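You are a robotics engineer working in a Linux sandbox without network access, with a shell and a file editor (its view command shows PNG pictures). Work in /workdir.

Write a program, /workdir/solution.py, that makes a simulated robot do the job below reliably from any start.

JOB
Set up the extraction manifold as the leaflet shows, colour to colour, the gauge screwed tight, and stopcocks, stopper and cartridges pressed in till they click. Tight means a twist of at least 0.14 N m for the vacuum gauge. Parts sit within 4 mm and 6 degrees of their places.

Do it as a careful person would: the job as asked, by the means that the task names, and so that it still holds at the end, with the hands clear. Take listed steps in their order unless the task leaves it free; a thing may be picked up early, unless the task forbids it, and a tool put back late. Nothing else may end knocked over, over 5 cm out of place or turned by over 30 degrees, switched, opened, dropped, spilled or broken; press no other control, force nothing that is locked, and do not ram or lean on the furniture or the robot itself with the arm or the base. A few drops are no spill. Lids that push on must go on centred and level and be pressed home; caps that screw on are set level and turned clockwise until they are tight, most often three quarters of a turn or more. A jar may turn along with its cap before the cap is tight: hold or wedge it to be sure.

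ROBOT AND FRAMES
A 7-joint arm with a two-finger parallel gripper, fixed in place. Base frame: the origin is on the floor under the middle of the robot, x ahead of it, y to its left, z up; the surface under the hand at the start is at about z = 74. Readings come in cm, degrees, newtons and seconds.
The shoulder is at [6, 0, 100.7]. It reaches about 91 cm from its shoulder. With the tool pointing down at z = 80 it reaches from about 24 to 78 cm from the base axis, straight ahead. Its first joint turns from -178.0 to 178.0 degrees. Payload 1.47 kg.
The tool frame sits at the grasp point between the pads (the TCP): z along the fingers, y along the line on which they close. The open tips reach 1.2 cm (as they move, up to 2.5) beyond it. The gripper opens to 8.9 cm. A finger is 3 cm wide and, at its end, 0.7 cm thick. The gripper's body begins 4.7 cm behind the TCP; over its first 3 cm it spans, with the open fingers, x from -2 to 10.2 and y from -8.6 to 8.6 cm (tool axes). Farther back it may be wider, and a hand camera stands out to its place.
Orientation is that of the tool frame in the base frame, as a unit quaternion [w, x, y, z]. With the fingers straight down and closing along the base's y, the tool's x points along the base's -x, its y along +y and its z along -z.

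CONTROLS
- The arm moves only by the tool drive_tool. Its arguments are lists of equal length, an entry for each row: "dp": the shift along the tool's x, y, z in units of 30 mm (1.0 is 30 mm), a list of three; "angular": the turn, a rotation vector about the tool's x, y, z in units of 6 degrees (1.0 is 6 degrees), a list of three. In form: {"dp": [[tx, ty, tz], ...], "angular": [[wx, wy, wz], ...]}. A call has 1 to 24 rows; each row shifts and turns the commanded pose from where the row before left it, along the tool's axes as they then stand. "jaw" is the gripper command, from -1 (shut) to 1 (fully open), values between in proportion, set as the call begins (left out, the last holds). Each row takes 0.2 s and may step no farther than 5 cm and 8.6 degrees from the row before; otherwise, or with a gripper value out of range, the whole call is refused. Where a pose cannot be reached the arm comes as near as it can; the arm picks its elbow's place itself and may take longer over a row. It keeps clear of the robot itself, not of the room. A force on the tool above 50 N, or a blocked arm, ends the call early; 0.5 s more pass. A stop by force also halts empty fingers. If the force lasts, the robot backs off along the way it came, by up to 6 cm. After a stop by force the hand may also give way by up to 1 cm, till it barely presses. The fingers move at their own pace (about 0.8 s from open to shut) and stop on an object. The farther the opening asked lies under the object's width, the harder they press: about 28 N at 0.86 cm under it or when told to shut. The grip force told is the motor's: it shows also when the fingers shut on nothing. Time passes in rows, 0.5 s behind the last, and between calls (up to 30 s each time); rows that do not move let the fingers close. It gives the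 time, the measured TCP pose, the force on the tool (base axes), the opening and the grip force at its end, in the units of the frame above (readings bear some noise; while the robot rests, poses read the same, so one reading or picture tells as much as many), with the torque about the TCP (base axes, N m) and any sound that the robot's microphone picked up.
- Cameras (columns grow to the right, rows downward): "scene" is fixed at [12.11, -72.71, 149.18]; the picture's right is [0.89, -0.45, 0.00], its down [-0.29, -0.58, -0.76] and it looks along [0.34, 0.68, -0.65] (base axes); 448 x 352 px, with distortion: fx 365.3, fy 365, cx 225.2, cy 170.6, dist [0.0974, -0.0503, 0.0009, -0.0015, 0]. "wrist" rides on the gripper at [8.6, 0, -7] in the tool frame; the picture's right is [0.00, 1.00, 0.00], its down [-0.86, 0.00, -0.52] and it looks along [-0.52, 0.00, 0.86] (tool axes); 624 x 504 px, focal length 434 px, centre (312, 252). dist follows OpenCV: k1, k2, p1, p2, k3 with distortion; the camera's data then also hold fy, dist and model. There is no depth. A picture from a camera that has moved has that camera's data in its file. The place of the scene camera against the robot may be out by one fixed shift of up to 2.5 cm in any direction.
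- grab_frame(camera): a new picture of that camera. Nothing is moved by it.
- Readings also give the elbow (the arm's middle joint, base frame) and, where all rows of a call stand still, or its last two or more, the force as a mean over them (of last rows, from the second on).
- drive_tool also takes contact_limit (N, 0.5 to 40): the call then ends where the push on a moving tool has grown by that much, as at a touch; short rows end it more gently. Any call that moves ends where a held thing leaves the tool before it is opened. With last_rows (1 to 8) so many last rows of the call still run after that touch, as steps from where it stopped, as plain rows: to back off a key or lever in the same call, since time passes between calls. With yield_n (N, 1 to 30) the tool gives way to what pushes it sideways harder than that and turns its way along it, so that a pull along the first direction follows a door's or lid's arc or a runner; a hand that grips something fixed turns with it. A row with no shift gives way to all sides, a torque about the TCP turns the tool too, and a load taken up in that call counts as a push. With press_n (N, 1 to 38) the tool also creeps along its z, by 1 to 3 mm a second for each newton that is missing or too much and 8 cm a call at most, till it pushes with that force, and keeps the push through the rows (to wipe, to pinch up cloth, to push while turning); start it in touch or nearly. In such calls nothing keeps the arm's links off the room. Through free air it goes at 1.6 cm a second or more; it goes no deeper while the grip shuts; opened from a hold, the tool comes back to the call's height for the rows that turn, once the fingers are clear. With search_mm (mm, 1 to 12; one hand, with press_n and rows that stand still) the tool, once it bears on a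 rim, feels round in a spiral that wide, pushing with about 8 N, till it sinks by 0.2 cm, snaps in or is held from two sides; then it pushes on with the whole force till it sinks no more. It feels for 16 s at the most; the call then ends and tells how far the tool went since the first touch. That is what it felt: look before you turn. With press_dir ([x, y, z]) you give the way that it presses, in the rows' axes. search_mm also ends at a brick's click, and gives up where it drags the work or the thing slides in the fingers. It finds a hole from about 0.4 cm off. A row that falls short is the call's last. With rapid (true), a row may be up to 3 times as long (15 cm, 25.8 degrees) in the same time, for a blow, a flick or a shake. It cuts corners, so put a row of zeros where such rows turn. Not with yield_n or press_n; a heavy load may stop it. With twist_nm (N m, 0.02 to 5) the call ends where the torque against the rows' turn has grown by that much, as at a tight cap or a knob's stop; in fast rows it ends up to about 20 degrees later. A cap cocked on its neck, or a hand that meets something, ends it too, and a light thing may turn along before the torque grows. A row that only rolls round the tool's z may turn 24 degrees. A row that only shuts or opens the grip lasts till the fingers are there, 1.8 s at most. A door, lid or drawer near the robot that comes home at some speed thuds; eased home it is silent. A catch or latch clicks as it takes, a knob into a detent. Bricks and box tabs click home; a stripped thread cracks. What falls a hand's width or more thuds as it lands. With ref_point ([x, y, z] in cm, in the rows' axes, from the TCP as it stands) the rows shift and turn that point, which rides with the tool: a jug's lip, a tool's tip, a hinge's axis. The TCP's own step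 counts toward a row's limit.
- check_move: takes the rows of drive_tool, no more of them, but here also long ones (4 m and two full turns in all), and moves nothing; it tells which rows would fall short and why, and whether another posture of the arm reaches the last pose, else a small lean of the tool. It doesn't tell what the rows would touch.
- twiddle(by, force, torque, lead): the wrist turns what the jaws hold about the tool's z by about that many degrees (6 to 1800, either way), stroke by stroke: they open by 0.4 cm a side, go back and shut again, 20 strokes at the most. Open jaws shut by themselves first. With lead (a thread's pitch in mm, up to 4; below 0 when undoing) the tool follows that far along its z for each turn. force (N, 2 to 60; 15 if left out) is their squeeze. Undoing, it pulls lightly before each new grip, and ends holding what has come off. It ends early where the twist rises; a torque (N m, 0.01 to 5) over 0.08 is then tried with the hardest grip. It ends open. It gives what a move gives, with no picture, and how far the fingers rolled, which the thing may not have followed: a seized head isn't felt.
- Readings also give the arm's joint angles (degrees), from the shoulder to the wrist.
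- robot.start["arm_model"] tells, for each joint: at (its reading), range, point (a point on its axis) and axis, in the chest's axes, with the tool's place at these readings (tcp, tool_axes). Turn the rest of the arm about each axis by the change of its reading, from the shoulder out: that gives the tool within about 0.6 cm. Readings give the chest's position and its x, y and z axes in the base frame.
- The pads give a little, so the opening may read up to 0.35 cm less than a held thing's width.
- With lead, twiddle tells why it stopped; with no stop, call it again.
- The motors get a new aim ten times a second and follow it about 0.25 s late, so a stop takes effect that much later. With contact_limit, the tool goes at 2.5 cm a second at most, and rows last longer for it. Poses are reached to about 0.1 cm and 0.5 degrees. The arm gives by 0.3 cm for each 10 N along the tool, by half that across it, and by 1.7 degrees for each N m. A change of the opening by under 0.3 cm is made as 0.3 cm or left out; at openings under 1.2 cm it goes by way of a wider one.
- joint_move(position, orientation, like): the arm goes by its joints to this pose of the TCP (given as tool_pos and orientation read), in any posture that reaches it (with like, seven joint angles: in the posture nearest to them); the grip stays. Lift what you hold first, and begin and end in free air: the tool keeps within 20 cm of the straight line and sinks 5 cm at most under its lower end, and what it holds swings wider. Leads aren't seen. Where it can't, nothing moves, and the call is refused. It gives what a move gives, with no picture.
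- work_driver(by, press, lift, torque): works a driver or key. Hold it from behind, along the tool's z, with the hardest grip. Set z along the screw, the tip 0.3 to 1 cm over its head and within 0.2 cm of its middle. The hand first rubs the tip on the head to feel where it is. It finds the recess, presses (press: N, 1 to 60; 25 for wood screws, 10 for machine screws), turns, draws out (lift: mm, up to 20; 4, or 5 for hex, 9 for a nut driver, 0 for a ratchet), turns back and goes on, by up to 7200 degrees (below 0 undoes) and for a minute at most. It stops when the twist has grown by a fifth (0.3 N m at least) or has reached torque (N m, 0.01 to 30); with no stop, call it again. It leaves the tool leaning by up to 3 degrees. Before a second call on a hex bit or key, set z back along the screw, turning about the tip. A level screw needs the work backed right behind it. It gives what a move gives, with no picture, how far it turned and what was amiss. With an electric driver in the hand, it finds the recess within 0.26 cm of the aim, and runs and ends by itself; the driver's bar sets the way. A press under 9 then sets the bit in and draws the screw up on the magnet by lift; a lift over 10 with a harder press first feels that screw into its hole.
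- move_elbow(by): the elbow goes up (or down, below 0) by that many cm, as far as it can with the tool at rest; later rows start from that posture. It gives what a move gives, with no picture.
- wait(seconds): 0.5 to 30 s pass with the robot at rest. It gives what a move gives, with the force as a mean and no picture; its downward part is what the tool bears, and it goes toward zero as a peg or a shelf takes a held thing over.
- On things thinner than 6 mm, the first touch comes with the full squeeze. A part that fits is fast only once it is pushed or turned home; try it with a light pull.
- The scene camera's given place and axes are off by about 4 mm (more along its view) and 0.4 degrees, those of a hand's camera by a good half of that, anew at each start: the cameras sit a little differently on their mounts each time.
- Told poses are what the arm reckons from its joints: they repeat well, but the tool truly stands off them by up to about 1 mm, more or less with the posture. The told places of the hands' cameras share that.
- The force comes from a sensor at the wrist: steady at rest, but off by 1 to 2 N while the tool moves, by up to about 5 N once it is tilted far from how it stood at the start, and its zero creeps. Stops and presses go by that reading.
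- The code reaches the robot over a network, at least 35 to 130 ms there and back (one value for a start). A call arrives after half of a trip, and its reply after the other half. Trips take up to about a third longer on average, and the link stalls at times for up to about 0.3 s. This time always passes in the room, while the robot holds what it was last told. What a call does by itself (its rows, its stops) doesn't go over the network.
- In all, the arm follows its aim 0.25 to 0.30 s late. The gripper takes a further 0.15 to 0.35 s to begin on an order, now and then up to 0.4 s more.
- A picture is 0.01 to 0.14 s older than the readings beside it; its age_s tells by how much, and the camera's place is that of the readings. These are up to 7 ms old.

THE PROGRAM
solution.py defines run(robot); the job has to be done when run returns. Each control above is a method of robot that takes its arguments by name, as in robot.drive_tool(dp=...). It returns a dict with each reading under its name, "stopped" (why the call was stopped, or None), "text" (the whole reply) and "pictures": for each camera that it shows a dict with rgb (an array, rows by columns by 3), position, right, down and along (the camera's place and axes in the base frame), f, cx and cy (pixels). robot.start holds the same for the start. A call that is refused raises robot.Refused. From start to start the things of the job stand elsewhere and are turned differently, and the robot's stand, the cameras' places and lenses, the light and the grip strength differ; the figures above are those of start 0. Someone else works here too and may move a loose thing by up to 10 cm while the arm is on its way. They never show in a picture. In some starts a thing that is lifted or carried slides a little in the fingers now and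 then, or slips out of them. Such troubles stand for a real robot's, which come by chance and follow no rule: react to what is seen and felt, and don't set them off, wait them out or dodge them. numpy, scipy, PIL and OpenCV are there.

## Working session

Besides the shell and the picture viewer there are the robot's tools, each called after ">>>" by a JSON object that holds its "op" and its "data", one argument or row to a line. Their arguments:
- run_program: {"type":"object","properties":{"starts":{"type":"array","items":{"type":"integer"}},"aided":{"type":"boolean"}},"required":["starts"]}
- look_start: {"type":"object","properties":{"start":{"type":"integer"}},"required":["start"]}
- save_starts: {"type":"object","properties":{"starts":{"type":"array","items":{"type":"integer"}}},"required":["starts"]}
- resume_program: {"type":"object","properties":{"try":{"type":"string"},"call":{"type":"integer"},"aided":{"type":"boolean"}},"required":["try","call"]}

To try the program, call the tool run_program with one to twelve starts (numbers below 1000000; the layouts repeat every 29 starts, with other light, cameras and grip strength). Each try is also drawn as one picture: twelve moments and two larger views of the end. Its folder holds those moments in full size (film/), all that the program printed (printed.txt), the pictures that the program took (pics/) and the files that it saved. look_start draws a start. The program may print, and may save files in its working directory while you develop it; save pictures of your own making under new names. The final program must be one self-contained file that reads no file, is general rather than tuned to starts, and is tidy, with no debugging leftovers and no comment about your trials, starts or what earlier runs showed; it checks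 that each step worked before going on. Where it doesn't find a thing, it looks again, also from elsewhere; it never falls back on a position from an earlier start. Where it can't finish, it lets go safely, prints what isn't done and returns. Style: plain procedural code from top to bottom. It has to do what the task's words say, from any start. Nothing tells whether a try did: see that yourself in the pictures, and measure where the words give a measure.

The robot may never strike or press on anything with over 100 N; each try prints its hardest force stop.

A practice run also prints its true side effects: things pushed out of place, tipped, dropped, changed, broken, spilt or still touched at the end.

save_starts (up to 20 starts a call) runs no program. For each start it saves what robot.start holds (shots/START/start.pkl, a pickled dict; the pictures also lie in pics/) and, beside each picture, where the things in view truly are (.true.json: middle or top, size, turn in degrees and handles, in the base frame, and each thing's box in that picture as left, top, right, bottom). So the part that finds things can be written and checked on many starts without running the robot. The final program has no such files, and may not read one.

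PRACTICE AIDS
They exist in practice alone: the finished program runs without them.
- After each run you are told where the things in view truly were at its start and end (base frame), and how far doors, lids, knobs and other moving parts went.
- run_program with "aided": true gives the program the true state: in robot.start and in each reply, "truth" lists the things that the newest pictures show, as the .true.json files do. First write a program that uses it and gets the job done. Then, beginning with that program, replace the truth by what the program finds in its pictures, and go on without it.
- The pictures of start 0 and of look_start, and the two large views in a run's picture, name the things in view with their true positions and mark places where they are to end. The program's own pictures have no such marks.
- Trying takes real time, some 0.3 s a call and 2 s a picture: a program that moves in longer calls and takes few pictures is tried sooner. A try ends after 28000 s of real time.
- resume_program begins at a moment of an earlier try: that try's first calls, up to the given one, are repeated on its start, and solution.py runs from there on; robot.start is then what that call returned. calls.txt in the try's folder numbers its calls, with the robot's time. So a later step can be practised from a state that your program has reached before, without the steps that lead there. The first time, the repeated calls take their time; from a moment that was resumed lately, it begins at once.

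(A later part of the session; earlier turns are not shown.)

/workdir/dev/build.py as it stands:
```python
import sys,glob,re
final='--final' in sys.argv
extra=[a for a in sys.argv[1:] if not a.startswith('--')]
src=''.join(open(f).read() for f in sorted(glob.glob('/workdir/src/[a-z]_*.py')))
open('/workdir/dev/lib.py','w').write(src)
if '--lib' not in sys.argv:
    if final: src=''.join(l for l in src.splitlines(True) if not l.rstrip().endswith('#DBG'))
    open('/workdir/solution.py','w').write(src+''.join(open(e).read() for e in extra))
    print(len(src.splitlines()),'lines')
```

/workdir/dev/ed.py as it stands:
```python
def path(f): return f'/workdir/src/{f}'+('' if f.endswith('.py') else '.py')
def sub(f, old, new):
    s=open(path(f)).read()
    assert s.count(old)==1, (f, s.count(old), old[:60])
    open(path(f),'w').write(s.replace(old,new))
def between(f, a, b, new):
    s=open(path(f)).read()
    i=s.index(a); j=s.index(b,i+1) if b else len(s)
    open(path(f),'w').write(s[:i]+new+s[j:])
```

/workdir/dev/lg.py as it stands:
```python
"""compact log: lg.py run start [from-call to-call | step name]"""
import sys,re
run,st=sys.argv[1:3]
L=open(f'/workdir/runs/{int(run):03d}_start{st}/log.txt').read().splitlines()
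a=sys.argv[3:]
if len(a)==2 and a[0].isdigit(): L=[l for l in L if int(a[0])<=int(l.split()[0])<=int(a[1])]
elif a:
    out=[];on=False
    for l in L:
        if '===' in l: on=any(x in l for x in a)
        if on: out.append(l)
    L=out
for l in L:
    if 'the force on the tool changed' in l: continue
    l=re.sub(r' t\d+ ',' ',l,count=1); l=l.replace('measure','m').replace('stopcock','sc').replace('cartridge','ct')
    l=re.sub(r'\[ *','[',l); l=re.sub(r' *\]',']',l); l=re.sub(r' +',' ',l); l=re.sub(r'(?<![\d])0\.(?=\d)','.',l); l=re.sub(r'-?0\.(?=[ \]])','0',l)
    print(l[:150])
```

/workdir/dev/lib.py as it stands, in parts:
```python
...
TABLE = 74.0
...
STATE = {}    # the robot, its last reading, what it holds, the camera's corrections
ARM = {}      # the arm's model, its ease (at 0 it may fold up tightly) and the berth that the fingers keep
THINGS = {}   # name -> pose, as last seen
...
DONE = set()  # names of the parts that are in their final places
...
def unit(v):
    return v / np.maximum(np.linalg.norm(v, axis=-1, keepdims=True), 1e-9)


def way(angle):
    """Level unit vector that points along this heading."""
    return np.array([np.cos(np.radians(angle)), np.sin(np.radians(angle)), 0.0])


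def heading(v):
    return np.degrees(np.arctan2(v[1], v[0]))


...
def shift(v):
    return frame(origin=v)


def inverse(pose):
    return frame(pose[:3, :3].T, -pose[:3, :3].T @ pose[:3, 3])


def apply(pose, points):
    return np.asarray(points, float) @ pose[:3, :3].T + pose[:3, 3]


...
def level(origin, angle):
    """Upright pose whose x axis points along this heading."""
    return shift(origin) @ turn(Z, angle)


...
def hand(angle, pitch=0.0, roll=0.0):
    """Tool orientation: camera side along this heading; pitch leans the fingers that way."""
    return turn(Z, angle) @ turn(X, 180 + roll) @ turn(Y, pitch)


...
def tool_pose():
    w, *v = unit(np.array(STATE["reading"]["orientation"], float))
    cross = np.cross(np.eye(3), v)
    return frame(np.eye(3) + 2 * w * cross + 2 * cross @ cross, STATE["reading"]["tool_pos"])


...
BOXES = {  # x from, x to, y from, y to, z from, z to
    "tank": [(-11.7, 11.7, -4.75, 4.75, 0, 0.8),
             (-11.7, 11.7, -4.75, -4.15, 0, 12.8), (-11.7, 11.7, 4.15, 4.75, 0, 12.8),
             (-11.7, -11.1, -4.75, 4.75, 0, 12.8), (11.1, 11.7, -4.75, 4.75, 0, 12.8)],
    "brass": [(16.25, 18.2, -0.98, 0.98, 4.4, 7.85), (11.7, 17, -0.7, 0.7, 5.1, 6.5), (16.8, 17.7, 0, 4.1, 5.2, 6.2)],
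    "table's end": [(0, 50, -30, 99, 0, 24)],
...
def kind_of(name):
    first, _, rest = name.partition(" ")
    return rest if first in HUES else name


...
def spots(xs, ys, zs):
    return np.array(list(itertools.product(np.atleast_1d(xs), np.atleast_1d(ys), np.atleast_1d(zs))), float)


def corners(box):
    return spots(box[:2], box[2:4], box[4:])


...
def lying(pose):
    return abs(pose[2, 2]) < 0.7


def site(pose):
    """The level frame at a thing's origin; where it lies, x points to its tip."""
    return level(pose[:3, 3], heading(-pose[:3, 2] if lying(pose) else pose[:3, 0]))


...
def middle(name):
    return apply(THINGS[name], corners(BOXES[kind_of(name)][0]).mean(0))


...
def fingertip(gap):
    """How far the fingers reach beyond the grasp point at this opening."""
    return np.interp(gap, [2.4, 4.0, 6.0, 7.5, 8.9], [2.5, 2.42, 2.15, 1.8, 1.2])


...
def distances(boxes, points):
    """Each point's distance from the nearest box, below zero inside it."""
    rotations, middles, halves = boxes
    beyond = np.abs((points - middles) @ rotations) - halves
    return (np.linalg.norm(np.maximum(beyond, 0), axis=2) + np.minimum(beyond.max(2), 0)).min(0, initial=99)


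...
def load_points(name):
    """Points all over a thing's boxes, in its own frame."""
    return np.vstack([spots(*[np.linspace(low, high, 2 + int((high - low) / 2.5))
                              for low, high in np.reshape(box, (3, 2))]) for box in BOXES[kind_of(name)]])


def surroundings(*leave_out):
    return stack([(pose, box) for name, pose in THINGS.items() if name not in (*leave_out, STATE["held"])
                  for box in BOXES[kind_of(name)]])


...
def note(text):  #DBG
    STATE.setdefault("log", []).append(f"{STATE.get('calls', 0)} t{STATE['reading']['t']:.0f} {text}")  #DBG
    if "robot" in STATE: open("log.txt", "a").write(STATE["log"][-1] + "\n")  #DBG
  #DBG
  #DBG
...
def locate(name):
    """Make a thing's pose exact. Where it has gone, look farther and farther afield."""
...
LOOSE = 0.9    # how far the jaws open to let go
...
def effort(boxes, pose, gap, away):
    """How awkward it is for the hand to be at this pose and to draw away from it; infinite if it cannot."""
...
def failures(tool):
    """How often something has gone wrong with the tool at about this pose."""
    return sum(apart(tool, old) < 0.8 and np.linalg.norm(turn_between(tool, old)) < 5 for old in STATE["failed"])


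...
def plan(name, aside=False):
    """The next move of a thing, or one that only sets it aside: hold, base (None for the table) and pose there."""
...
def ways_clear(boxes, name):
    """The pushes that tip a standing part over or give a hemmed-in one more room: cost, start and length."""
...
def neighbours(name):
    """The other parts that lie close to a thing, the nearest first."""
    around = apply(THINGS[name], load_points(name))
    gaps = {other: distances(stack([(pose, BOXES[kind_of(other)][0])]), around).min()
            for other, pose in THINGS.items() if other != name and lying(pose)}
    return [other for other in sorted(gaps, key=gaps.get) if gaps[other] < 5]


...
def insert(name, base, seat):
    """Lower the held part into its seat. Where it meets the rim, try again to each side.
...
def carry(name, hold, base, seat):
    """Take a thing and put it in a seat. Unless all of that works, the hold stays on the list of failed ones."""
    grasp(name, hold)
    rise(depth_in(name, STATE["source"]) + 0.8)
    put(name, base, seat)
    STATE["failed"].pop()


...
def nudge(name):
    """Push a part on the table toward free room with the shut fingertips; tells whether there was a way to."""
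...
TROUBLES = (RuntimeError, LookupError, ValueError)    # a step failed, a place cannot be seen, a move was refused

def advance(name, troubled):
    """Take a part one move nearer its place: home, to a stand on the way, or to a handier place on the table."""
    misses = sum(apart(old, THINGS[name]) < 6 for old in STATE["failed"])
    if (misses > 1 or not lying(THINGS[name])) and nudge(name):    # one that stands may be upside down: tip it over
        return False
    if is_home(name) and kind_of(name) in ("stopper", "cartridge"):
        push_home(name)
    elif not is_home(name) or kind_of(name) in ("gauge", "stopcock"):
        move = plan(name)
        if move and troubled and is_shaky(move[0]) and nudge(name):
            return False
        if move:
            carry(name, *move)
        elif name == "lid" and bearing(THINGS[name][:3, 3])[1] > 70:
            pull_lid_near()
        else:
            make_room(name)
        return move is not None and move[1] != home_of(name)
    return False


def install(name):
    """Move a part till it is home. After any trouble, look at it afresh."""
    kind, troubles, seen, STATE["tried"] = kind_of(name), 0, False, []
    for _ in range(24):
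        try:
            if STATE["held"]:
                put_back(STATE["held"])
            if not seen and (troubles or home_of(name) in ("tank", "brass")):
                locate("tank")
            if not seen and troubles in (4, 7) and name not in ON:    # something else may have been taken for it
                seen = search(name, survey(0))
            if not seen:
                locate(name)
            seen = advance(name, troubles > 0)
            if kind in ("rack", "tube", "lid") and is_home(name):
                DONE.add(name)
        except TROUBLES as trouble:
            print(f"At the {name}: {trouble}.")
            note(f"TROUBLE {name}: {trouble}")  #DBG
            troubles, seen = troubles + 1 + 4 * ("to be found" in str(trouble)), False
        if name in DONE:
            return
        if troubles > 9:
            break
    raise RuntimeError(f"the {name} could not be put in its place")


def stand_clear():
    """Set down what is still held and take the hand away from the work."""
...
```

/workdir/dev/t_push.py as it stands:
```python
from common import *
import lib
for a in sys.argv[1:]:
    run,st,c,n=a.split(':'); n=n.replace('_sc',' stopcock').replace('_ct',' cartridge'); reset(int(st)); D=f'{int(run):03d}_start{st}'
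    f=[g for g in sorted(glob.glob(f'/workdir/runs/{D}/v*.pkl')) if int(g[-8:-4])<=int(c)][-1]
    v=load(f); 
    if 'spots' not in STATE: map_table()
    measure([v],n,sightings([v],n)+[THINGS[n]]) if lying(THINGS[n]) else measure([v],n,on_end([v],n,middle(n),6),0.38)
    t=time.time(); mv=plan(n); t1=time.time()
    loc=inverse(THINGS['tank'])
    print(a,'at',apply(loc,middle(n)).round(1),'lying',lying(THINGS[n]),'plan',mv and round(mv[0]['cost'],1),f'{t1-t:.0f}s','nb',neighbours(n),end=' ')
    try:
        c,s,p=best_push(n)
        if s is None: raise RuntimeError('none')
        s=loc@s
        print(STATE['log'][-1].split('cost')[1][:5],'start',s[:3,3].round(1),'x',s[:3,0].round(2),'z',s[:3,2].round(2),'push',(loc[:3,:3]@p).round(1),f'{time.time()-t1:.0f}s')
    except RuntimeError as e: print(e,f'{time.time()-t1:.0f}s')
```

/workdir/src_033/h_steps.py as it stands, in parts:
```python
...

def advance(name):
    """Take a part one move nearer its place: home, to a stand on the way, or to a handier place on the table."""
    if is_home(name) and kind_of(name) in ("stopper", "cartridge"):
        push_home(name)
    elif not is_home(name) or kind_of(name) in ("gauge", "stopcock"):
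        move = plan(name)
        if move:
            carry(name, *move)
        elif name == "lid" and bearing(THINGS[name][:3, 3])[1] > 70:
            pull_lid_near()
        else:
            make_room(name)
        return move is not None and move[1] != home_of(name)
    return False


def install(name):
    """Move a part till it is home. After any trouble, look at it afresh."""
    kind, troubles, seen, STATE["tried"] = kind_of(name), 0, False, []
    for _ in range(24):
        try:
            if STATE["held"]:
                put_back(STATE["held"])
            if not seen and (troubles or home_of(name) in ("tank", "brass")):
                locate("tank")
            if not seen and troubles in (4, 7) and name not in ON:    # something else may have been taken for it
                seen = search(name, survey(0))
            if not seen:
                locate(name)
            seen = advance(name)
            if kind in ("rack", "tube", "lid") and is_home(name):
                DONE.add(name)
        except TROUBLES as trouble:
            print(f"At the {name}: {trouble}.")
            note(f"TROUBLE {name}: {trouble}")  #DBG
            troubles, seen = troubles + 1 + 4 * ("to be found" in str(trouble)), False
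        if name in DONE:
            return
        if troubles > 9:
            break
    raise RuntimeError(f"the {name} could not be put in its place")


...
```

```bash
cd /workdir/dev; sed -n '/^378 /,/^413 /p' ../runs/036_start128/log.txt | cut -c1-190; sed -n '396,410p' ../runs/036_start128/calls.txt | cut -c1-220; head -3 ../runs/036_start128/calls.txt | cut -c1-200
```

```text
378 t667 measure stopper 0.82 d[-0.16 -0.27 -0.01] r[-3.6  0.   6. ] at [80.18 14.32 74.59]
378 t667 measure stopper 0.80 d[-0.09 -0.42 -0.01] r[-4.1  0.   7.6] at [80.18 14.31 74.59]
378 t667 plan stopper -> None cost 26.7 ease 1 berth 0.15 hold 2.6 w1.2 pitch -20 head -0 seat [24.8 37.6 74.6] 135
382 t674 measure stopper 0.57 d[ 0.04 -0.03 -0.01] r[-0.3 -0.  -0.2] at [80.17 14.36 74.59]
385 t679 gap 1.23 for 1.2
390 t688 deviates [ 67.   5.   6. 127. -21.  60. -49.] [ 73.   5.  -1. 127. -20.  59. -50.]
392 t696 drive_tool: stopped in row 18: the force on the tool changed by as much  heard None F[-0.2, -0.7, 0.4] at [24.4, 37.99, 76.96]
396 t701 measure stopper 0.56 d[-0.03 -0.36 -0.01] r[-1.1 -0.1 -2.2] at [25.07 37.85 74.59]
396 t701 push stopper cost 7.0 [6.2 6.1 0. ] [[0.46, 0.7, 0.55, 20.66], [0.45, -0.71, 0.54, 35.4], [0.77, 0.0, -0.64, 76.98]]
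404 t741 drive_tool: stopped in row 20: the force on the tool changed by as much  heard None F[-0.1, -0.7, -0.1] at [22.98, 37.73, 77.11]
407 t747 deviates [ 85.  -5.   4. 158.  22.  -6.  28.] [ 86.  -5.   0. 158.  12.  -5.  36.]
411 t752 measure stopper 0.85 d[-0.01 -0.26 -0.01] r[-4.8  0.   4.7] at [25.24 37.95 74.59]
411 t752 measure stopper 0.47 d[ 0.19  0.58 -0.  ] r[ -6.7  -0.8 -28.8] at [15.49 29.45 74.6 ]
411 t752 measure stopper 0.83 d[-0.04 -0.2  -0.01] r[-0.9  0.   0.9] at [25.25 37.95 74.59]
413 t754 measure stopper 0.85 d[-0.01 -0.25 -0.01] r[-3.9  0.   4.4] at [25.24 37.96 74.59]
396 701.5 s grab_frame
397 718.2 s drive_tool
398 720.9 s drive_tool
399 724.8 s joint_move
400 726.5 s joint_move
401 728.4 s joint_move
402 730.6 s drive_tool
403 736.1 s drive_tool
404 740.6 s drive_tool
405 742.8 s drive_tool
406 744.3 s joint_move
407 747.0 s joint_move
408 749.1 s joint_move
409 751.1 s drive_tool
410 752.2 s wait
1 2.8 s joint_move
2 3.9 s wait
3 3.9 s grab_frame
```

```bash
cd /workdir; python - <<'E'
import sys; sys.path.insert(0,'dev')
from ed import *
between('f_planning','def best_push(name):','def neighbours(name):','''def pushing(spin, pitch, roll):
    """The tool's pose with the lowest edge of the shut fingers at the origin."""
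    tips = apply(hand(spin, pitch, roll), spots([-1.6, 1.6], [-0.7, 0.7], fingertip(0)))
    return shift(-tips[tips[:, 2] < tips[:, 2].min() + 0.05].mean(0)) @ hand(spin, pitch, roll)


def best_push(name):
    """The best way to push a part with the shut fingertips: its cost, the tool's first pose and the shift.

    The fingers lean only to the side, since they would jam a round part that came under them.
    """
    ARM.update(ease=0, berth=0.15)
    boxes, best = surroundings(name), (np.inf, None, None)
    up = TABLE + 0.15 - middle(name)[2] if lying(THINGS[name]) else 0
    leans = [*itertools.product((90, 270), (0, 25, 50, -25), [0]), *itertools.product((0, 180), [0], range(-50, 51, 10))]
    for (cost, behind, length), lean, aside in itertools.product(
            ways_clear(boxes, name)[:50], leans, (0, 0.3, -0.3, 0.6, -0.6)):
        start, push = behind @ shift((0, aside, up)) @ pushing(*lean), behind[:3, 0] * length
        cost += np.abs(lean[1:]).sum() / 30 + 4 * abs(aside) + 5 * failures(start)
        for share in (0, 1, 0.3, 0.6):
            if cost < best[0]:
                cost += effort(boxes, shift(push * share) @ start, 0, 4 * unit(Z - start[:3, 2])) / 2
        best = min(best, (cost, start, push), key=lambda one: one[0])
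    note(f"push {name} cost {best[0]:.1f} {best[2].round(1) if best[0] < 99 else ''} {best[1][:3].round(2).tolist() if best[0] < 99 else ''}")  #DBG
    return best


''')
E
cd dev; python t_push.py 33:118:486:stopper 33:118:1336:blue_sc 31:123:1189:green_sc 35:128:667:yellow_sc 35:128:1243:red_ct 34:128:681:red_ct 34:128:543:red_sc 35:128:503:red_sc 33:117:1233:yellow_sc 33:116:1234:green_ct 31:117:706:yellow_sc 28:125:842:red_ct 28:124:1060:blue_ct
```

```text
33:118:486:stopper at [ 9.6 -5.4  0.6] lying True plan 11.3 13s nb []  17.2 start [ 5.9 -7.1  2.5] x [ 1. -0.  0.] z [ 0.    0.64 -0.77] push [10. -0.  0.] 4s
33:118:1336:blue_sc at [ 4.7 -6.1  0.6] lying True plan 14.0 13s nb ['stopper'] none 3s
31:123:1189:green_sc at [15.3  1.6  0.6] lying True plan 10.2 5s nb [] none 1s
35:128:667:yellow_sc at [ 1.  -7.7  0.6] lying True plan 8.7 8s nb ['red cartridge']  12.8 start [ 5.2 -8.6  3. ] x [0.   0.64 0.77] z [ 0.    0.77 -0.64] push [-18.   0.   0.] 6s
35:128:1243:red_ct at [-0.9 -6.5  0.9] lying True plan 9.6 11s nb []  16.3 start [ 5.1 -7.5  2.5] x [ 1. -0.  0.] z [ 0.    0.64 -0.77] push [-18.   0.   0.] 3s
34:128:681:red_ct at [-1.  -7.6  0.9] lying True plan 8.5 11s nb []  12.6 start [-7.3 -7.4  2.5] x [-0.97  0.26  0.  ] z [ 0.17  0.62 -0.77] push [ 9.7 -2.6  0. ] 12s
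34:128:543:red_sc at [-6.9 -7.   0.6] lying True plan 12.2 11s nb []  11.9 start [-2.6 -8.1  2.5] x [1. 0. 0.] z [-0.    0.64 -0.77] push [-10.  -0.   0.] 22s
35:128:503:red_sc at [-7.1 -6.4  0.6] lying True plan 10.6 5s nb []  13.6 start [-2.9 -7.5  2.5] x [-1.  0.  0.] z [ 0.    0.64 -0.77] push [-14.   0.   0.] 8s
33:117:1233:yellow_sc at [ 34.7 -12.3   0.6] lying True plan 10.7 8s nb []  9.2  start [ 38.8 -12.    2.7] x [ 1. -0.  0.] z [ 0.    0.17 -0.98] push [-14.   0.   0.] 5s
33:116:1234:green_ct at [-5.  -8.4  0.9] lying True plan 7.9 16s nb ['blue cartridge']  11.8 start [ 0.8 -8.   3.1] x [-0.   -0.91 -0.42] z [-0.    0.42 -0.91] push [-10.  -0.   0.] 7s
31:117:706:yellow_sc at [6.5 7.5 0.6] lying True plan 8.6 8s nb ['blue stopcock'] none 3s
28:125:842:red_ct at [28.5 -0.3  0.9] lying True plan 8.8 5s nb ['blue cartridge'] none 2s
28:124:1060:blue_ct at [32.2 26.4  0.9] lying True plan 8.3 16s nb [] none 0s
```

```bash
cd /workdir/dev; cat > /tmp/body.py <<'E'
def to_wall(name, x, side, spin):
    global best_push, best_spot, glide
    STATE["tried"] = []
    real_push, real_spot, real_glide = best_push, best_spot, glide
    tank = THINGS["tank"]
    def spot(name, grip, width, rest, next_hold):
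        here = apply(rest, corners(BOXES[kind_of(name)][0]).mean(0)) * (1, 1, 0)
        boxes, best = surroundings(name), (np.inf, None)
        for dx, y, s in itertools.product((0, 3, -3), (11.5, 13, 15), (spin, spin + 180)):
            pose = level(apply(tank, (x + dx, side * y, 0)) * (1, 1, 0), heading(tank[:3, 0]) + s - heading(site(rest)[:3, 0])) @ shift(-here) @ rest
            if distances(boxes, apply(pose, load_points(name))).min() > 1.5:
                best = min(best, (y + effort(boxes, pose @ inverse(grip), width + LOOSE, 5 * Z), pose), key=lambda one: one[0])
        return best
    def push(name):
        ARM.update(ease=0, berth=0.15)
        load, centre, angle = apply(THINGS[name], load_points(name)), middle(name), heading(tank[:3, 0]) - 90 * side
        along = (load - centre) @ way(angle)
        behind = level(centre * (1, 1, 0) + Z * (TABLE + 0.15), angle) @ shift(X * (along.min() - 2.0))
        gap = abs(apply(inverse(tank), behind[:3, 3])[1]) - 4.75
        best = (np.inf, None, None)
        for s, r in itertools.product((90, 270), (50, -50)):
            start = behind @ pushing(s, 0, r)
            for short in (0.7, 1.0, 1.4, 2.0):
                p = way(angle) * (gap - np.ptp(along) - short)
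                cost = 10 * short + sum(effort(surroundings(name), shift(p * k) @ start, 0, 4 * unit(Z - start[:3, 2])) for k in (0, 1))
                if start[:3, 2] @ p > 0:
                    best = min(best, (cost, start, p), key=lambda one: one[0])
        return best
    try:
        locate(name)
        best_spot = spot
        carry(name, *plan(name, aside=True))
        best_spot, best_push = real_spot, push
        glide = lambda goal, step=1.5, **o: (real_glide(goal, 0.08, contact_limit=8) if o.get("contact_limit") == 3 and abs(goal[2, 3] - tool_pose()[2, 3]) < 0.5 else real_glide(goal, step, **o))
        print("pushed", name, nudge(name))
    finally:
        best_push, best_spot, glide = real_push, real_spot, real_glide
    STATE["failed"] = []
    locate(name)
    print(name, "at", apply(inverse(tank), middle(name)).round(1))


def body():
    global advance
    real_advance = advance
    advance = lambda name, troubled: real_advance(name, True)
    DONE.add("lid")
    locate("tank")
    for name, x, side, spin in (("stopper", 0, -1, 0), ("red stopcock", -4, -1, 0), ("yellow stopcock", 3, -1, 90), ("red cartridge", 2, -1, 0), ("blue stopcock", 4, -1, 0), ("blue cartridge", -3, -1, 0)):
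        note(f"=== {name}")
        try:
            to_wall(name, x, side, spin)
        except Exception as trouble:
            print(name, "setup", repr(trouble))
        try:
            install(name)
        except TROUBLES as trouble:
            print(name, trouble)
    stand_clear()
    print(DONE)
E
python resume.py 30 128 368 /tmp/body.py
```

```text
2124 lines
/workdir/runs/030_start128/v0368.pkl
```

>>> {"op": "resume_program", "data": {
  "try": "030_start128",
  "call": 368
}}

```text
start 128: the program ran to its end; ended at 2199 s after 784 calls; force stops 0; side effects: none; picture: runs/037_start128/film.png
truly, at the start (base frame, cm): collection rack middle [9.1, 62.6, 79.6], turned -47.0 degrees; manifold lid middle [21.6, 77.8, 77.3], turned 58.0 degrees; red collection tube middle [6.0, 47.4, 79.5], turned -48.0 degrees; yellow collection tube middle [-0.8, 55.0, 79.5], turned -48.0 degrees; green collection tube middle [8.3, 44.9, 79.5], turned -48.0 degrees; blue collection tube middle [1.5, 52.5, 79.5], turned -48.0 degrees; purple collection tube middle [3.8, 49.9, 79.5], turned -48.0 degrees; red stopcock middle [42.7, 22.7, 74.5], turned -51.0 degrees; red extraction cartridge middle [35.0, 30.7, 74.9], turned -88.0 degrees; yellow stopcock middle [39.6, 14.8, 74.5], turned -125.0 degrees; yellow extraction cartridge middle [68.9, 3.4, 74.9], turned -69.0 degrees; green stopcock middle [40.8, 51.5, 74.5], turned -47.0 degrees; green extraction cartridge middle [77.0, 39.9, 74.9], turned -88.0 degrees; blue stopcock middle [56.3, -2.8, 74.5], turned 25.0 degrees; blue extraction cartridge middle [27.7, 23.7, 74.9], turned -43.0 degrees; purple stopcock middle [65.3, 36.3, 74.5], turned 124.0 degrees
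truly, at the end (base frame, cm): collection rack middle [35.0, 45.7, 80.4], turned -45.0 degrees; manifold lid middle [35.1, 45.5, 87.3], turned -45.0 degrees; red stopcock middle [28.9, 51.3, 90.1], turned -44.0 degrees; red extraction cartridge middle [29.0, 51.5, 94.9], turned 135.0 degrees; yellow stopcock middle [31.0, 49.2, 90.1], turned -45.0 degrees; yellow extraction cartridge middle [68.9, 3.4, 74.9], turned -69.0 degrees; green extraction cartridge middle [77.0, 39.9, 74.9], turned -88.0 degrees; blue stopcock middle [36.7, 43.6, 90.1], turned -44.0 degrees; blue extraction cartridge middle [36.9, 43.6, 94.9], turned -142.0 degrees; purple stopcock middle [65.3, 36.3, 74.5], turned 124.0 degrees; purple extraction cartridge middle [56.9, 38.5, 74.9], turned -74.0 degrees; blanking stopper middle [41.1, 39.5, 89.6], turned -124.0 degrees; vacuum gauge middle [47.2, 33.4, 83.3], turned -80.0 degrees; vacuum tank middle [37.3, 43.3, 80.4], turned -45.0 degrees; collection tube stand middle [3.8, 49.9, 76.0], turned -48.0 degrees; gauge stand middle [46.3, 11.0, 74.9], turned -45.0 degrees
pushed stopper True
stopper at [10.  -9.1  0.6]
pushed red stopcock True
red stopcock at [-7.  -7.1  0.6]
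pushed yellow stopcock True
yellow stopcock at [-0.2 -7.   0.5]
pushed red cartridge True
red cartridge at [-1.1 -6.2  0.9]
pushed blue stopcock True
blue stopcock at [ 1.6 -6.2  0.6]
At the blue stopcock: the blue stopcock slipped out of the fingers.
The blue stopcock has been moved.
blue cartridge setup RuntimeError('the blue cartridge slipped out of the fingers')
{'rack', 'stopper', 'red stopcock', 'yellow stopcock', 'blue stopcock', 'gauge', 'red cartridge', 'blue cartridge', 'blue tube', 'yellow tube', 'lid', 'green tube', 'purple tube', 'red tube'}
```

```bash
cd /workdir/dev; python lg.py 37 128 | grep -E "===|push|plan|TROUBLE|searching" | cut -c1-130
```

```text
374 === stopper
378 plan stopper -> None cost 26.7 ease 1 berth .15 hold 2.6 w1.2 pitch -20 head -0 seat [24.8 37.6 74.6] 135
417 searching stopper
429 plan stopper -> None cost 25.6 ease 0 berth -.25 hold 10.9 w2.7 pitch 55 head -90 seat [22.9 34.3 74.6] 33
429 push stopper cost 17.5 [-9.8 10 0] [[.7, -.55, .46, 30.39], [-.71, -.54, .45, 39.99], [.0, -.64, -.77, 76.52]]
442 plan stopper -> None cost 15.6 ease 1 berth .15 hold 2.3 w1.2 pitch -27 head -0 seat [16.7 61.6 74.6] 19
462 plan stopper -> lid cost 3.1 ease 1 berth .15 hold 2.2 w1.2 pitch 60 head 0 seat [8.5 0 6.9] 180
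498 === red sc
504 plan red sc -> None cost 25.4 ease 1 berth .15 hold .9 w2.0 pitch 0 head 0 seat [22.5 40.1 74.6] 135
543 plan red sc -> None cost 27.3 ease 1 berth .15 hold 11.2 w3.8 pitch 55 head -90 seat [52.5 3.9 74.6] 36
543 push red sc cost 11.4 [-7. 7.1 0] [[.7, -.55, .46, 27.55], [-.71, -.54, .45, 41.76], [.0, -.64, -.77, 76.52]]
558 plan red sc -> None cost 15.9 ease 1 berth .15 hold 2.1 w2.0 pitch -27 head -0 seat [54.2 3.1 74.6] 96
582 plan red sc -> sc stand cost 7.5 ease 1 berth .15 hold 2.3 w1.2 pitch 60 head 0 seat [-8. 0 4.6] -105
613 plan red sc -> lid cost .2 ease 1 berth .15 hold .0 w1.2 pitch 0 head 180 seat [-8.5 0 8.] -90
645 === yellow sc
651 plan yellow sc -> None cost 26.7 ease 1 berth .15 hold 1.3 w2.0 pitch -10 head -0 seat [27.3 37.7 74.6] -135
691 plan yellow sc -> None cost 21.3 ease 1 berth .15 hold 6.0 w2.1 pitch 55 head -180 seat [54.2 3.1 74.6] 96
718 plan yellow sc -> sc stand cost 7.5 ease 1 berth .15 hold 2.3 w1.2 pitch 60 head 0 seat [-8. 0 4.6] -105
747 plan yellow sc -> lid cost 2.8 ease 1 berth .15 hold .0 w1.2 pitch 0 head 180 seat [-5.5 0 8.] -90
777 === red ct
782 plan red ct -> None cost 27.7 ease 1 berth .15 hold 3.6 w1.6 pitch -35 head -0 seat [27.9 34.4 75.1] 135
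829 plan red ct -> None cost 25.0 ease 1 berth .15 hold 9.9 w7.4 pitch 55 head -90 seat [14.5 58.3 75.] 82
829 push red ct cost 16.5 [-12.6 12.8 0] [[.7, -.55, .46, 33.33], [-.71, -.54, .45, 36.56], [.0, -.64, -.77, 76.52]]
847 plan red ct -> None cost 14.5 ease 1 berth .15 hold 1.9 w1.6 pitch -10 head -0 seat [17.5 61. 75.1] 16
869 plan red ct -> red sc cost 2.3 ease 1 berth .15 hold 1.8 w1.6 pitch 60 head 0 seat [0 0 6.6] -120
905 === blue sc
913 plan blue sc -> None cost 25.2 ease 1 berth .15 hold .5 w2.1 pitch 0 head 180 seat [25.3 36.9 74.6] -45
957 plan blue sc -> None cost 26.7 ease 1 berth .15 hold 11.0 w3.8 pitch 55 head 90 seat [55.1 1.9 74.6] 2
957 push blue sc cost 15.7 [12.7 -12.8 0] [[-.71, .46, .54, 27.8], [.71, .45, .54, 41.83], [.0, .77, -.64, 76.29]]
976 plan blue sc -> None cost 20.0 ease 1 berth .15 hold 5.2 w2.1 pitch 55 head -180 seat [53.2 3.3 74.6] 66
989 TROUBLE blue sc: the blue sc slipped out of the fingers
997 plan blue sc -> None cost 17.1 ease 1 berth .15 hold .9 w2.0 pitch -10 head -0 seat [58.1 1.9 74.6] 2
1013 plan blue sc -> sc stand cost 7.2 ease 1 berth .15 hold 2.0 w1.2 pitch 60 head 0 seat [-1.6 0 4.6] -120
1043 plan blue sc -> lid cost .9 ease 1 berth .15 hold .0 w1.2 pitch 0 head 180 seat [2.5 0 8.] -90
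1076 === blue ct
1080 plan blue ct -> None cost 25.8 ease 1 berth .15 hold 1.4 w1.6 pitch 0 head 180 seat [19.2 43.4 75.1] -45
1098 plan blue ct -> None cost 24.0 ease 0 berth -.25 hold 10.8 w7.4 pitch -35 head -90 seat [33.7 19.4 75.1] 100
1098 push blue ct cost 16.4 [-12.6 12.8 0] [[-.7, .55, .46, 31.48], [.71, .54, .45, 38.52], [.0, .64, -.77, 76.52]]
1112 plan blue ct -> blue sc cost 3.5 ease 1 berth .15 hold 3.0 w1.6 pitch 52 head 0 seat [0 0 6.6] -120
```

```bash
cd /workdir; python - <<'E'
import sys; sys.path.insert(0,'dev')
from ed import *
sub('h_steps','def advance(name, troubled):','def advance(name):')
sub('h_steps','if move and troubled and is_shaky','if move and is_shaky')
sub('h_steps','seen = advance(name, troubles > 0)','seen = advance(name)')
E
rm -rf src_037; cp -r src src_037; python dev/build.py dev/stress.py
```

```text
2124 lines
```

>>> {"op": "run_program", "data": {
  "starts": [124,125,128,25,118,123,19,134]
}}

```text
start 124: the program ran to its end; ended at 3284 s after 2192 calls; force stops 1, the hardest at 50 N; side effects: none; picture: runs/038_start124/film.png
truly, at the start (base frame, cm): collection rack middle [7.7, 72.0, 79.6], turned -45.0 degrees; manifold lid middle [26.4, 81.0, 77.3], turned 44.0 degrees; red collection tube middle [3.6, 62.6, 79.5], turned -46.0 degrees; yellow collection tube middle [-3.5, 69.9, 79.5], turned -46.0 degrees; green collection tube middle [6.0, 60.1, 79.5], turned -46.0 degrees; blue collection tube middle [-1.1, 67.5, 79.5], turned -46.0 degrees; purple collection tube middle [1.3, 65.0, 79.5], turned -46.0 degrees; red stopcock middle [35.4, 28.1, 74.7], turned 10.0 degrees; red extraction cartridge middle [36.6, 16.7, 74.7], turned -38.0 degrees; yellow stopcock middle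 [56.0, 46.7, 74.7], turned -38.0 degrees; yellow extraction cartridge middle [80.5, 25.8, 74.9], turned -149.0 degrees; green stopcock middle [68.8, 42.1, 74.5], turned 128.0 degrees; green extraction cartridge middle [45.7, 33.3, 74.9], turned 40.0 degrees; blue stopcock middle [49.5, 8.5, 74.7], turned -78.0 degrees; blue extraction cartridge middle [76.4, 48.3, 74.9], turned 152.0 degrees; purple stopcock middle [21.5, 38.8, 74.5], turned -7.0 degrees
truly, at the end (base frame, cm): collection rack middle [35.0, 52.8, 80.4], turned -45.0 degrees; manifold lid middle [35.0, 52.5, 87.3], turned -45.0 degrees; red stopcock middle [28.9, 58.4, 90.1], turned -46.0 degrees; red extraction cartridge middle [41.7, 63.0, 74.9], turned -19.0 degrees; yellow stopcock middle [31.0, 56.3, 90.1], turned -44.0 degrees; yellow extraction cartridge middle [-22.2, 6.6, 5.4], turned 130.0 degrees; green stopcock middle [33.1, 54.2, 90.1], turned -46.0 degrees; green extraction cartridge middle [33.2, 54.3, 95.0], turned 4.0 degrees; blue stopcock middle [36.6, 50.6, 90.1], turned -46.0 degrees; blue extraction cartridge middle [39.0, 50.9, 88.9], turned -39.0 degrees; purple stopcock middle [38.7, 48.5, 90.1], turned -50.0 degrees; purple extraction cartridge middle [38.9, 48.6, 94.9], turned -23.0 degrees; blanking stopper middle [41.0, 46.5, 89.6], turned 12.0 degrees; vacuum gauge middle [47.1, 40.4, 83.3], turned -122.0 degrees; vacuum tank middle [37.3, 50.3, 80.4], turned -45.0 degrees; gauge stand middle [46.3, 18.0, 74.9], turned -45.0 degrees
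GAVE UP red cartridge the red cartridge could not be put in its place
GAVE UP yellow cartridge the yellow cartridge could not be put in its place
GAVE UP blue cartridge the blue cartridge could not be put in its place
Not done: red cartridge, yellow cartridge, blue cartridge
drops: 9

start 125: the program ran to its end; ended at 3537 s after 1999 calls; force stops 0; side effects: none; picture: runs/038_start125/film.png
truly, at the start (base frame, cm): collection rack middle [47.1, 37.6, 79.6], turned -93.0 degrees; manifold lid middle [61.7, 39.9, 77.3], turned -89.0 degrees; red collection tube middle [35.4, 30.5, 79.5], turned -90.0 degrees; yellow collection tube middle [35.3, 40.7, 79.5], turned -90.0 degrees; green collection tube middle [35.4, 27.1, 79.5], turned -90.0 degrees; blue collection tube middle [35.4, 37.3, 79.5], turned -90.0 degrees; purple collection tube middle [35.4, 33.9, 79.5], turned -90.0 degrees; red stopcock middle [30.4, 4.0, 74.7], turned 82.0 degrees; red extraction cartridge middle [51.4, -20.9, 74.9], turned 177.0 degrees; yellow stopcock middle [52.4, -47.6, 74.5], turned 59.0 degrees; yellow extraction cartridge middle [67.6, -20.3, 74.9], turned -94.0 degrees; green stopcock middle [63.2, -7.5, 74.5], turned -115.0 degrees; green extraction cartridge middle [71.4, -41.3, 74.9], turned 117.0 degrees; blue stopcock middle [41.5, -42.5, 74.7], turned -110.0 degrees; blue extraction cartridge middle [50.9, -27.6, 74.9], turned -18.0 degrees; purple stopcock middle [75.6, -32.2, 74.5], turned 121.0 degrees
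truly, at the end (base frame, cm): collection rack middle [51.9, 7.6, 80.4], turned -90.0 degrees; manifold lid middle [52.1, 7.5, 87.3], turned -90.0 degrees; red stopcock middle [51.9, 16.0, 90.1], turned -89.0 degrees; red extraction cartridge middle [52.1, 16.0, 94.9], turned -106.0 degrees; yellow stopcock middle [51.9, 13.0, 90.1], turned -90.0 degrees; yellow extraction cartridge middle [52.1, 13.0, 94.9], turned 152.0 degrees; green stopcock middle [51.9, 10.0, 90.1], turned -93.0 degrees; green extraction cartridge middle [52.1, 9.9, 94.9], turned -104.0 degrees; blue stopcock middle [51.9, 5.0, 90.1], turned -90.0 degrees; blue extraction cartridge middle [52.1, 5.0, 95.0], turned 119.0 degrees; purple stopcock middle [51.9, 1.9, 90.1], turned -82.0 degrees; purple extraction cartridge middle [52.1, 2.1, 95.0], turned 76.0 degrees; blanking stopper middle [52.1, -1.0, 89.6], turned -61.0 degrees; vacuum gauge middle [52.0, -9.7, 83.3], turned -43.0 degrees; vacuum tank middle [52.0, 4.2, 80.4], turned -90.0 degrees; collection tube stand middle [35.4, 33.9, 76.0], turned -90.0 degrees
The manifold is set up.
drops: 16

start 128: the program ran to its end; ended at 3404 s after 1971 calls; force stops 0; side effects: none; picture: runs/038_start128/film.png
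truly, at the start (base frame, cm): collection rack middle [9.1, 62.6, 79.6], turned -47.0 degrees; manifold lid middle [21.6, 77.8, 77.3], turned 58.0 degrees; red collection tube middle [6.0, 47.4, 79.5], turned -48.0 degrees; yellow collection tube middle [-0.8, 55.0, 79.5], turned -48.0 degrees; green collection tube middle [8.3, 44.9, 79.5], turned -48.0 degrees; blue collection tube middle [1.5, 52.5, 79.5], turned -48.0 degrees; purple collection tube middle [3.8, 49.9, 79.5], turned -48.0 degrees; red stopcock middle [42.7, 22.7, 74.5], turned -51.0 degrees; red extraction cartridge middle [35.0, 30.7, 74.9], turned -88.0 degrees; yellow stopcock middle [39.6, 14.8, 74.5], turned -125.0 degrees; yellow extraction cartridge middle [68.9, 3.4, 74.9], turned -69.0 degrees; green stopcock middle [40.8, 51.5, 74.5], turned -47.0 degrees; green extraction cartridge middle [77.0, 39.9, 74.9], turned -88.0 degrees; blue stopcock middle [56.3, -2.8, 74.5], turned 25.0 degrees; blue extraction cartridge middle [27.7, 23.7, 74.9], turned -43.0 degrees; purple stopcock middle [65.3, 36.3, 74.5], turned 124.0 degrees
truly, at the end (base frame, cm): collection rack middle [35.0, 45.7, 80.4], turned -45.0 degrees; manifold lid middle [35.0, 45.5, 87.3], turned -45.0 degrees; red stopcock middle [28.9, 51.4, 90.1], turned -46.0 degrees; red extraction cartridge middle [29.0, 51.5, 95.0], turned -160.0 degrees; yellow stopcock middle [31.0, 49.2, 90.1], turned -45.0 degrees; yellow extraction cartridge middle [31.1, 49.4, 94.9], turned -68.0 degrees; green stopcock middle [33.1, 47.1, 90.1], turned -44.0 degrees; green extraction cartridge middle [33.2, 47.3, 94.9], turned -69.0 degrees; blue stopcock middle [36.6, 43.6, 90.1], turned -45.0 degrees; blue extraction cartridge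 middle [36.8, 43.7, 94.9], turned 26.0 degrees; purple stopcock middle [38.7, 41.5, 90.1], turned -50.0 degrees; purple extraction cartridge middle [38.8, 41.6, 94.9], turned 158.0 degrees; blanking stopper middle [41.0, 39.5, 89.6], turned 42.0 degrees; vacuum gauge middle [47.2, 33.4, 83.3], turned -85.0 degrees; vacuum tank middle [37.3, 43.3, 80.4], turned -45.0 degrees; collection tube stand middle [3.8, 49.9, 76.0], turned -48.0 degrees
The manifold is set up.
drops: 19

start 25: the program ran to its end; ended at 2712 s after 1712 calls; force stops 0; side effects: none; picture: runs/038_start25/film.png
truly, at the start (base frame, cm): collection rack middle [47.3, 51.9, 79.6], turned -76.0 degrees; manifold lid middle [68.8, 55.5, 77.3], turned 31.0 degrees; red collection tube middle [33.3, 31.9, 79.5], turned -108.0 degrees; yellow collection tube middle [36.4, 41.6, 79.5], turned -108.0 degrees; green collection tube middle [32.2, 28.7, 79.5], turned -108.0 degrees; blue collection tube middle [35.4, 38.4, 79.5], turned -108.0 degrees; purple collection tube middle [34.3, 35.2, 79.5], turned -108.0 degrees; red stopcock middle [35.4, -28.2, 74.7], turned -180.0 degrees; red extraction cartridge middle [55.4, -37.0, 74.9], turned 28.0 degrees; yellow stopcock middle [52.3, -4.9, 74.5], turned -82.0 degrees; yellow extraction cartridge middle [41.6, 10.5, 74.9], turned -126.0 degrees; green stopcock middle [51.2, -15.0, 74.5], turned -1.0 degrees; green extraction cartridge middle [60.4, 6.8, 74.9], turned -65.0 degrees; blue stopcock middle [32.8, 2.0, 74.5], turned 53.0 degrees; blue extraction cartridge middle [68.3, 17.7, 74.9], turned 178.0 degrees; purple stopcock middle [54.2, -41.8, 74.5], turned -158.0 degrees
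truly, at the end (base frame, cm): collection rack middle [52.0, 17.6, 80.4], turned -90.0 degrees; manifold lid middle [52.0, 17.4, 87.3], turned -90.0 degrees; red stopcock middle [51.8, 25.9, 90.1], turned -90.0 degrees; red extraction cartridge middle [52.0, 25.9, 94.9], turned 8.0 degrees; yellow stopcock middle [49.9, -18.9, 75.0], turned -171.0 degrees; yellow extraction cartridge middle [41.6, 10.5, 74.9], turned -126.0 degrees; green stopcock middle [51.8, 19.9, 90.1], turned -91.0 degrees; green extraction cartridge middle [52.0, 19.9, 94.9], turned 5.0 degrees; blue stopcock middle [51.8, 14.9, 90.1], turned -90.0 degrees; blue extraction cartridge middle [51.9, 14.9, 94.9], turned 15.0 degrees; purple stopcock middle [51.8, 11.9, 90.1], turned -90.0 degrees; purple extraction cartridge middle [52.0, 12.0, 94.9], turned -67.0 degrees; blanking stopper middle [52.0, 8.9, 89.6], turned 21.0 degrees; vacuum gauge middle [52.0, 0.3, 83.3], turned -116.0 degrees; vacuum tank middle [52.0, 14.2, 80.4], turned -90.0 degrees; collection tube stand middle [34.3, 35.2, 76.0], turned -108.0 degrees
GAVE UP yellow stopcock the yellow stopcock could not be put in its place
Not done: yellow stopcock, yellow cartridge
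drops: 7

start 118: the program ran to its end; ended at 3098 s after 1897 calls; force stops 0; side effects: none; picture: runs/038_start118/film.png
truly, at the start (base frame, cm): collection rack middle [2.6, 72.6, 79.6], turned -22.0 degrees; manifold lid middle [25.5, 72.2, 77.3], turned -44.0 degrees; red collection tube middle [-2.8, 59.8, 79.5], turned -45.0 degrees; yellow collection tube middle [-9.9, 67.1, 79.5], turned -45.0 degrees; green collection tube middle [-0.4, 57.4, 79.5], turned -45.0 degrees; blue collection tube middle [-7.6, 64.6, 79.5], turned -45.0 degrees; purple collection tube middle [-5.2, 62.2, 79.5], turned -45.0 degrees; red stopcock middle [19.4, 40.0, 74.7], turned -124.0 degrees; red extraction cartridge middle [38.5, 59.5, 74.9], turned 52.0 degrees; yellow stopcock middle [46.1, 52.2, 74.5], turned 97.0 degrees; yellow extraction cartridge middle [43.4, 12.3, 74.9], turned -11.0 degrees; green stopcock middle [36.8, 29.4, 74.5], turned 43.0 degrees; green extraction cartridge middle [67.1, 26.7, 74.9], turned 121.0 degrees; blue stopcock middle [54.7, 16.1, 74.7], turned -83.0 degrees; blue extraction cartridge middle [62.1, 40.5, 74.9], turned -2.0 degrees; purple stopcock middle [14.5, 53.8, 74.5], turned 85.0 degrees
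truly, at the end (base frame, cm): collection rack middle [24.4, 56.3, 80.4], turned -45.0 degrees; manifold lid middle [24.4, 56.1, 87.3], turned -45.0 degrees; red collection tube middle [18.3, 62.4, 80.3], turned -45.0 degrees; red stopcock middle [28.3, 49.9, 88.5], turned 49.0 degrees; red extraction cartridge middle [38.5, 59.5, 74.9], turned 52.0 degrees; yellow stopcock middle [20.4, 59.9, 90.1], turned -48.0 degrees; yellow extraction cartridge middle [20.5, 60.0, 94.9], turned 180.0 degrees; green stopcock middle [22.5, 57.7, 90.1], turned -44.0 degrees; green extraction cartridge middle [22.6, 57.9, 95.0], turned -71.0 degrees; blue stopcock middle [26.0, 54.2, 90.1], turned -48.0 degrees; blue extraction cartridge middle [26.0, 54.3, 95.0], turned 11.0 degrees; purple stopcock middle [28.2, 52.1, 90.1], turned -44.0 degrees; purple extraction cartridge middle [28.3, 52.2, 94.9], turned -111.0 degrees; blanking stopper middle [30.4, 50.1, 89.6], turned 28.0 degrees; vacuum gauge middle [36.5, 44.0, 83.3], turned 114.0 degrees; vacuum tank middle [26.7, 53.9, 80.4], turned -45.0 degrees
GAVE UP red stopcock the red stopcock could not be put in its place
Not done: red stopcock, red cartridge
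drops: 15

start 123: the program ran to its end; ended at 3197 s after 2019 calls; force stops 0; side effects: none; picture: runs/038_start123/film.png
truly, at the start (base frame, cm): collection rack middle [40.6, 21.9, 79.6], turned -86.0 degrees; manifold lid middle [65.9, 49.7, 77.3], turned -76.0 degrees; red collection tube middle [42.8, 44.1, 79.5], turned -64.0 degrees; yellow collection tube middle [38.4, 53.3, 79.5], turned -64.0 degrees; green collection tube middle [44.3, 41.0, 79.5], turned -64.0 degrees; blue collection tube middle [39.8, 50.2, 79.5], turned -64.0 degrees; purple collection tube middle [41.3, 47.1, 79.5], turned -64.0 degrees; red stopcock middle [66.5, 18.6, 74.7], turned -67.0 degrees; red extraction cartridge middle [74.3, -16.9, 74.9], turned 177.0 degrees; yellow stopcock middle [52.0, -20.3, 74.7], turned -131.0 degrees; yellow extraction cartridge middle [39.7, -7.0, 74.9], turned -15.0 degrees; green stopcock middle [72.3, -24.9, 74.5], turned -15.0 degrees; green extraction cartridge middle [64.8, -8.6, 74.9], turned -35.0 degrees; blue stopcock middle [43.8, -39.6, 74.5], turned -74.0 degrees; blue extraction cartridge middle [34.4, -2.4, 74.9], turned -179.0 degrees; purple stopcock middle [31.2, 6.2, 74.5], turned -105.0 degrees
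truly, at the end (base frame, cm): collection rack middle [52.1, 12.7, 80.4], turned -90.0 degrees; manifold lid middle [51.9, 12.4, 87.3], turned -90.0 degrees; red stopcock middle [51.7, 20.9, 90.1], turned -89.0 degrees; red extraction cartridge middle [51.9, 20.9, 94.9], turned -22.0 degrees; yellow stopcock middle [51.7, 17.9, 90.1], turned -90.0 degrees; yellow extraction cartridge middle [51.9, 17.9, 94.9], turned 86.0 degrees; green stopcock middle [51.7, 14.9, 90.1], turned -91.0 degrees; green extraction cartridge middle [51.9, 14.9, 94.9], turned -37.0 degrees; blue stopcock middle [51.7, 9.9, 90.1], turned -91.0 degrees; blue extraction cartridge middle [51.9, 9.9, 94.9], turned -19.0 degrees; purple stopcock middle [51.7, 6.9, 90.1], turned -90.0 degrees; purple extraction cartridge middle [51.9, 6.9, 94.9], turned -83.0 degrees; blanking stopper middle [51.9, 3.9, 89.6], turned -31.0 degrees; vacuum gauge middle [52.0, -4.7, 83.3], turned -164.0 degrees; vacuum tank middle [52.0, 9.3, 80.4], turned -90.0 degrees; leaflet middle [85.5, 10.2, 87.3], turned -88.0 degrees
The manifold is set up.
drops: 10

start 19: the program ran to its end; ended at 3865 s after 2196 calls; force stops 0; side effects: none; picture: runs/038_start19/film.png
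truly, at the start (base frame, cm): collection rack middle [45.5, 29.7, 79.6], turned -66.0 degrees; manifold lid middle [62.8, 35.1, 77.3], turned -79.0 degrees; red collection tube middle [31.5, 29.3, 79.5], turned -90.0 degrees; yellow collection tube middle [31.5, 39.5, 79.5], turned -90.0 degrees; green collection tube middle [31.5, 25.9, 79.5], turned -90.0 degrees; blue collection tube middle [31.5, 36.1, 79.5], turned -90.0 degrees; purple collection tube middle [31.5, 32.7, 79.5], turned -90.0 degrees; red stopcock middle [63.4, 1.5, 74.7], turned -96.0 degrees; red extraction cartridge middle [66.3, -28.7, 74.9], turned -25.0 degrees; yellow stopcock middle [67.5, -22.2, 74.5], turned 99.0 degrees; yellow extraction cartridge middle [33.6, -40.0, 74.9], turned 38.0 degrees; green stopcock middle [52.0, -35.3, 74.5], turned 18.0 degrees; green extraction cartridge middle [57.6, -33.6, 78.2], turned -94.0 degrees; blue stopcock middle [38.1, 1.7, 74.5], turned -90.0 degrees; blue extraction cartridge middle [42.0, -10.9, 74.9], turned 145.0 degrees; purple stopcock middle [62.8, -11.1, 74.5], turned 64.0 degrees
truly, at the end (base frame, cm): collection rack middle [52.1, 2.5, 80.4], turned -90.0 degrees; manifold lid middle [51.9, 2.4, 87.3], turned -90.0 degrees; red stopcock middle [51.8, 10.9, 90.1], turned -91.0 degrees; red extraction cartridge middle [57.8, -3.5, 74.9], turned -177.0 degrees; yellow stopcock middle [51.8, 7.9, 90.1], turned -91.0 degrees; yellow extraction cartridge middle [52.0, 7.9, 94.9], turned 21.0 degrees; green stopcock middle [51.7, 4.9, 90.1], turned -90.0 degrees; green extraction cartridge middle [51.9, 5.0, 94.9], turned -92.0 degrees; blue stopcock middle [57.8, 3.9, 74.7], turned -176.0 degrees; blue extraction cartridge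 middle [41.4, -11.8, 74.9], turned -127.0 degrees; purple stopcock middle [51.7, -3.1, 90.1], turned -90.0 degrees; purple extraction cartridge middle [51.9, -3.1, 94.9], turned -18.0 degrees; blanking stopper middle [51.9, -6.1, 89.6], turned -2.0 degrees; vacuum gauge middle [51.9, -14.7, 83.3], turned 25.0 degrees; vacuum tank middle [52.0, -0.8, 80.4], turned -90.0 degrees; leaflet middle [84.0, -7.1, 87.3], turned -94.0 degrees
GAVE UP blue stopcock the blue stopcock could not be put in its place
GAVE UP red cartridge the red cartridge could not be put in its place
Not done: blue stopcock, red cartridge, blue cartridge
drops: 12

start 134: the program ran to its end; ended at 3103 s after 1751 calls; force stops 0; side effects: none; picture: runs/038_start134/film.png
truly, at the start (base frame, cm): collection rack middle [48.8, 39.1, 79.6], turned -101.0 degrees; manifold lid middle [69.0, 46.4, 77.3], turned -101.0 degrees; red collection tube middle [33.4, 34.3, 79.5], turned -83.0 degrees; yellow collection tube middle [32.1, 44.4, 79.5], turned -83.0 degrees; green collection tube middle [33.8, 30.9, 79.5], turned -83.0 degrees; blue collection tube middle [32.5, 41.0, 79.5], turned -83.0 degrees; purple collection tube middle [32.9, 37.6, 79.5], turned -83.0 degrees; red stopcock middle [52.8, -9.8, 74.7], turned 137.0 degrees; red extraction cartridge middle [73.4, -29.8, 74.9], turned -112.0 degrees; yellow stopcock middle [41.4, 1.3, 74.5], turned -116.0 degrees; yellow extraction cartridge middle [62.0, -8.4, 74.9], turned 139.0 degrees; green stopcock middle [61.3, 8.8, 74.5], turned 147.0 degrees; green extraction cartridge middle [33.7, -27.0, 74.9], turned -25.0 degrees; blue stopcock middle [66.9, 2.5, 74.5], turned 95.0 degrees; blue extraction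 cartridge middle [34.9, -11.1, 74.9], turned 117.0 degrees; purple stopcock middle [48.4, -38.9, 74.5], turned 131.0 degrees
truly, at the end (base frame, cm): collection rack middle [52.0, 12.6, 80.4], turned -90.0 degrees; manifold lid middle [51.9, 12.4, 87.3], turned -90.0 degrees; red stopcock middle [51.8, 20.9, 90.1], turned -90.0 degrees; red extraction cartridge middle [52.0, 20.9, 94.9], turned 52.0 degrees; yellow stopcock middle [51.7, 17.9, 90.1], turned -90.0 degrees; yellow extraction cartridge middle [51.9, 18.0, 94.9], turned -95.0 degrees; green stopcock middle [51.7, 14.9, 90.1], turned -90.0 degrees; green extraction cartridge middle [51.9, 14.9, 94.9], turned -24.0 degrees; blue stopcock middle [51.7, 10.0, 90.1], turned -96.0 degrees; blue extraction cartridge middle [51.9, 9.9, 94.9], turned -12.0 degrees; purple stopcock middle [51.7, 6.9, 90.1], turned -89.0 degrees; purple extraction cartridge middle [51.9, 7.0, 94.9], turned -19.0 degrees; blanking stopper middle [51.9, 3.9, 89.6], turned -145.0 degrees; vacuum gauge middle [52.0, -4.7, 83.3], turned 63.0 degrees; vacuum tank middle [52.0, 9.2, 80.4], turned -90.0 degrees; leaflet middle [82.1, 1.7, 87.3], turned -94.0 degrees
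The manifold is set up.
drops: 14
```

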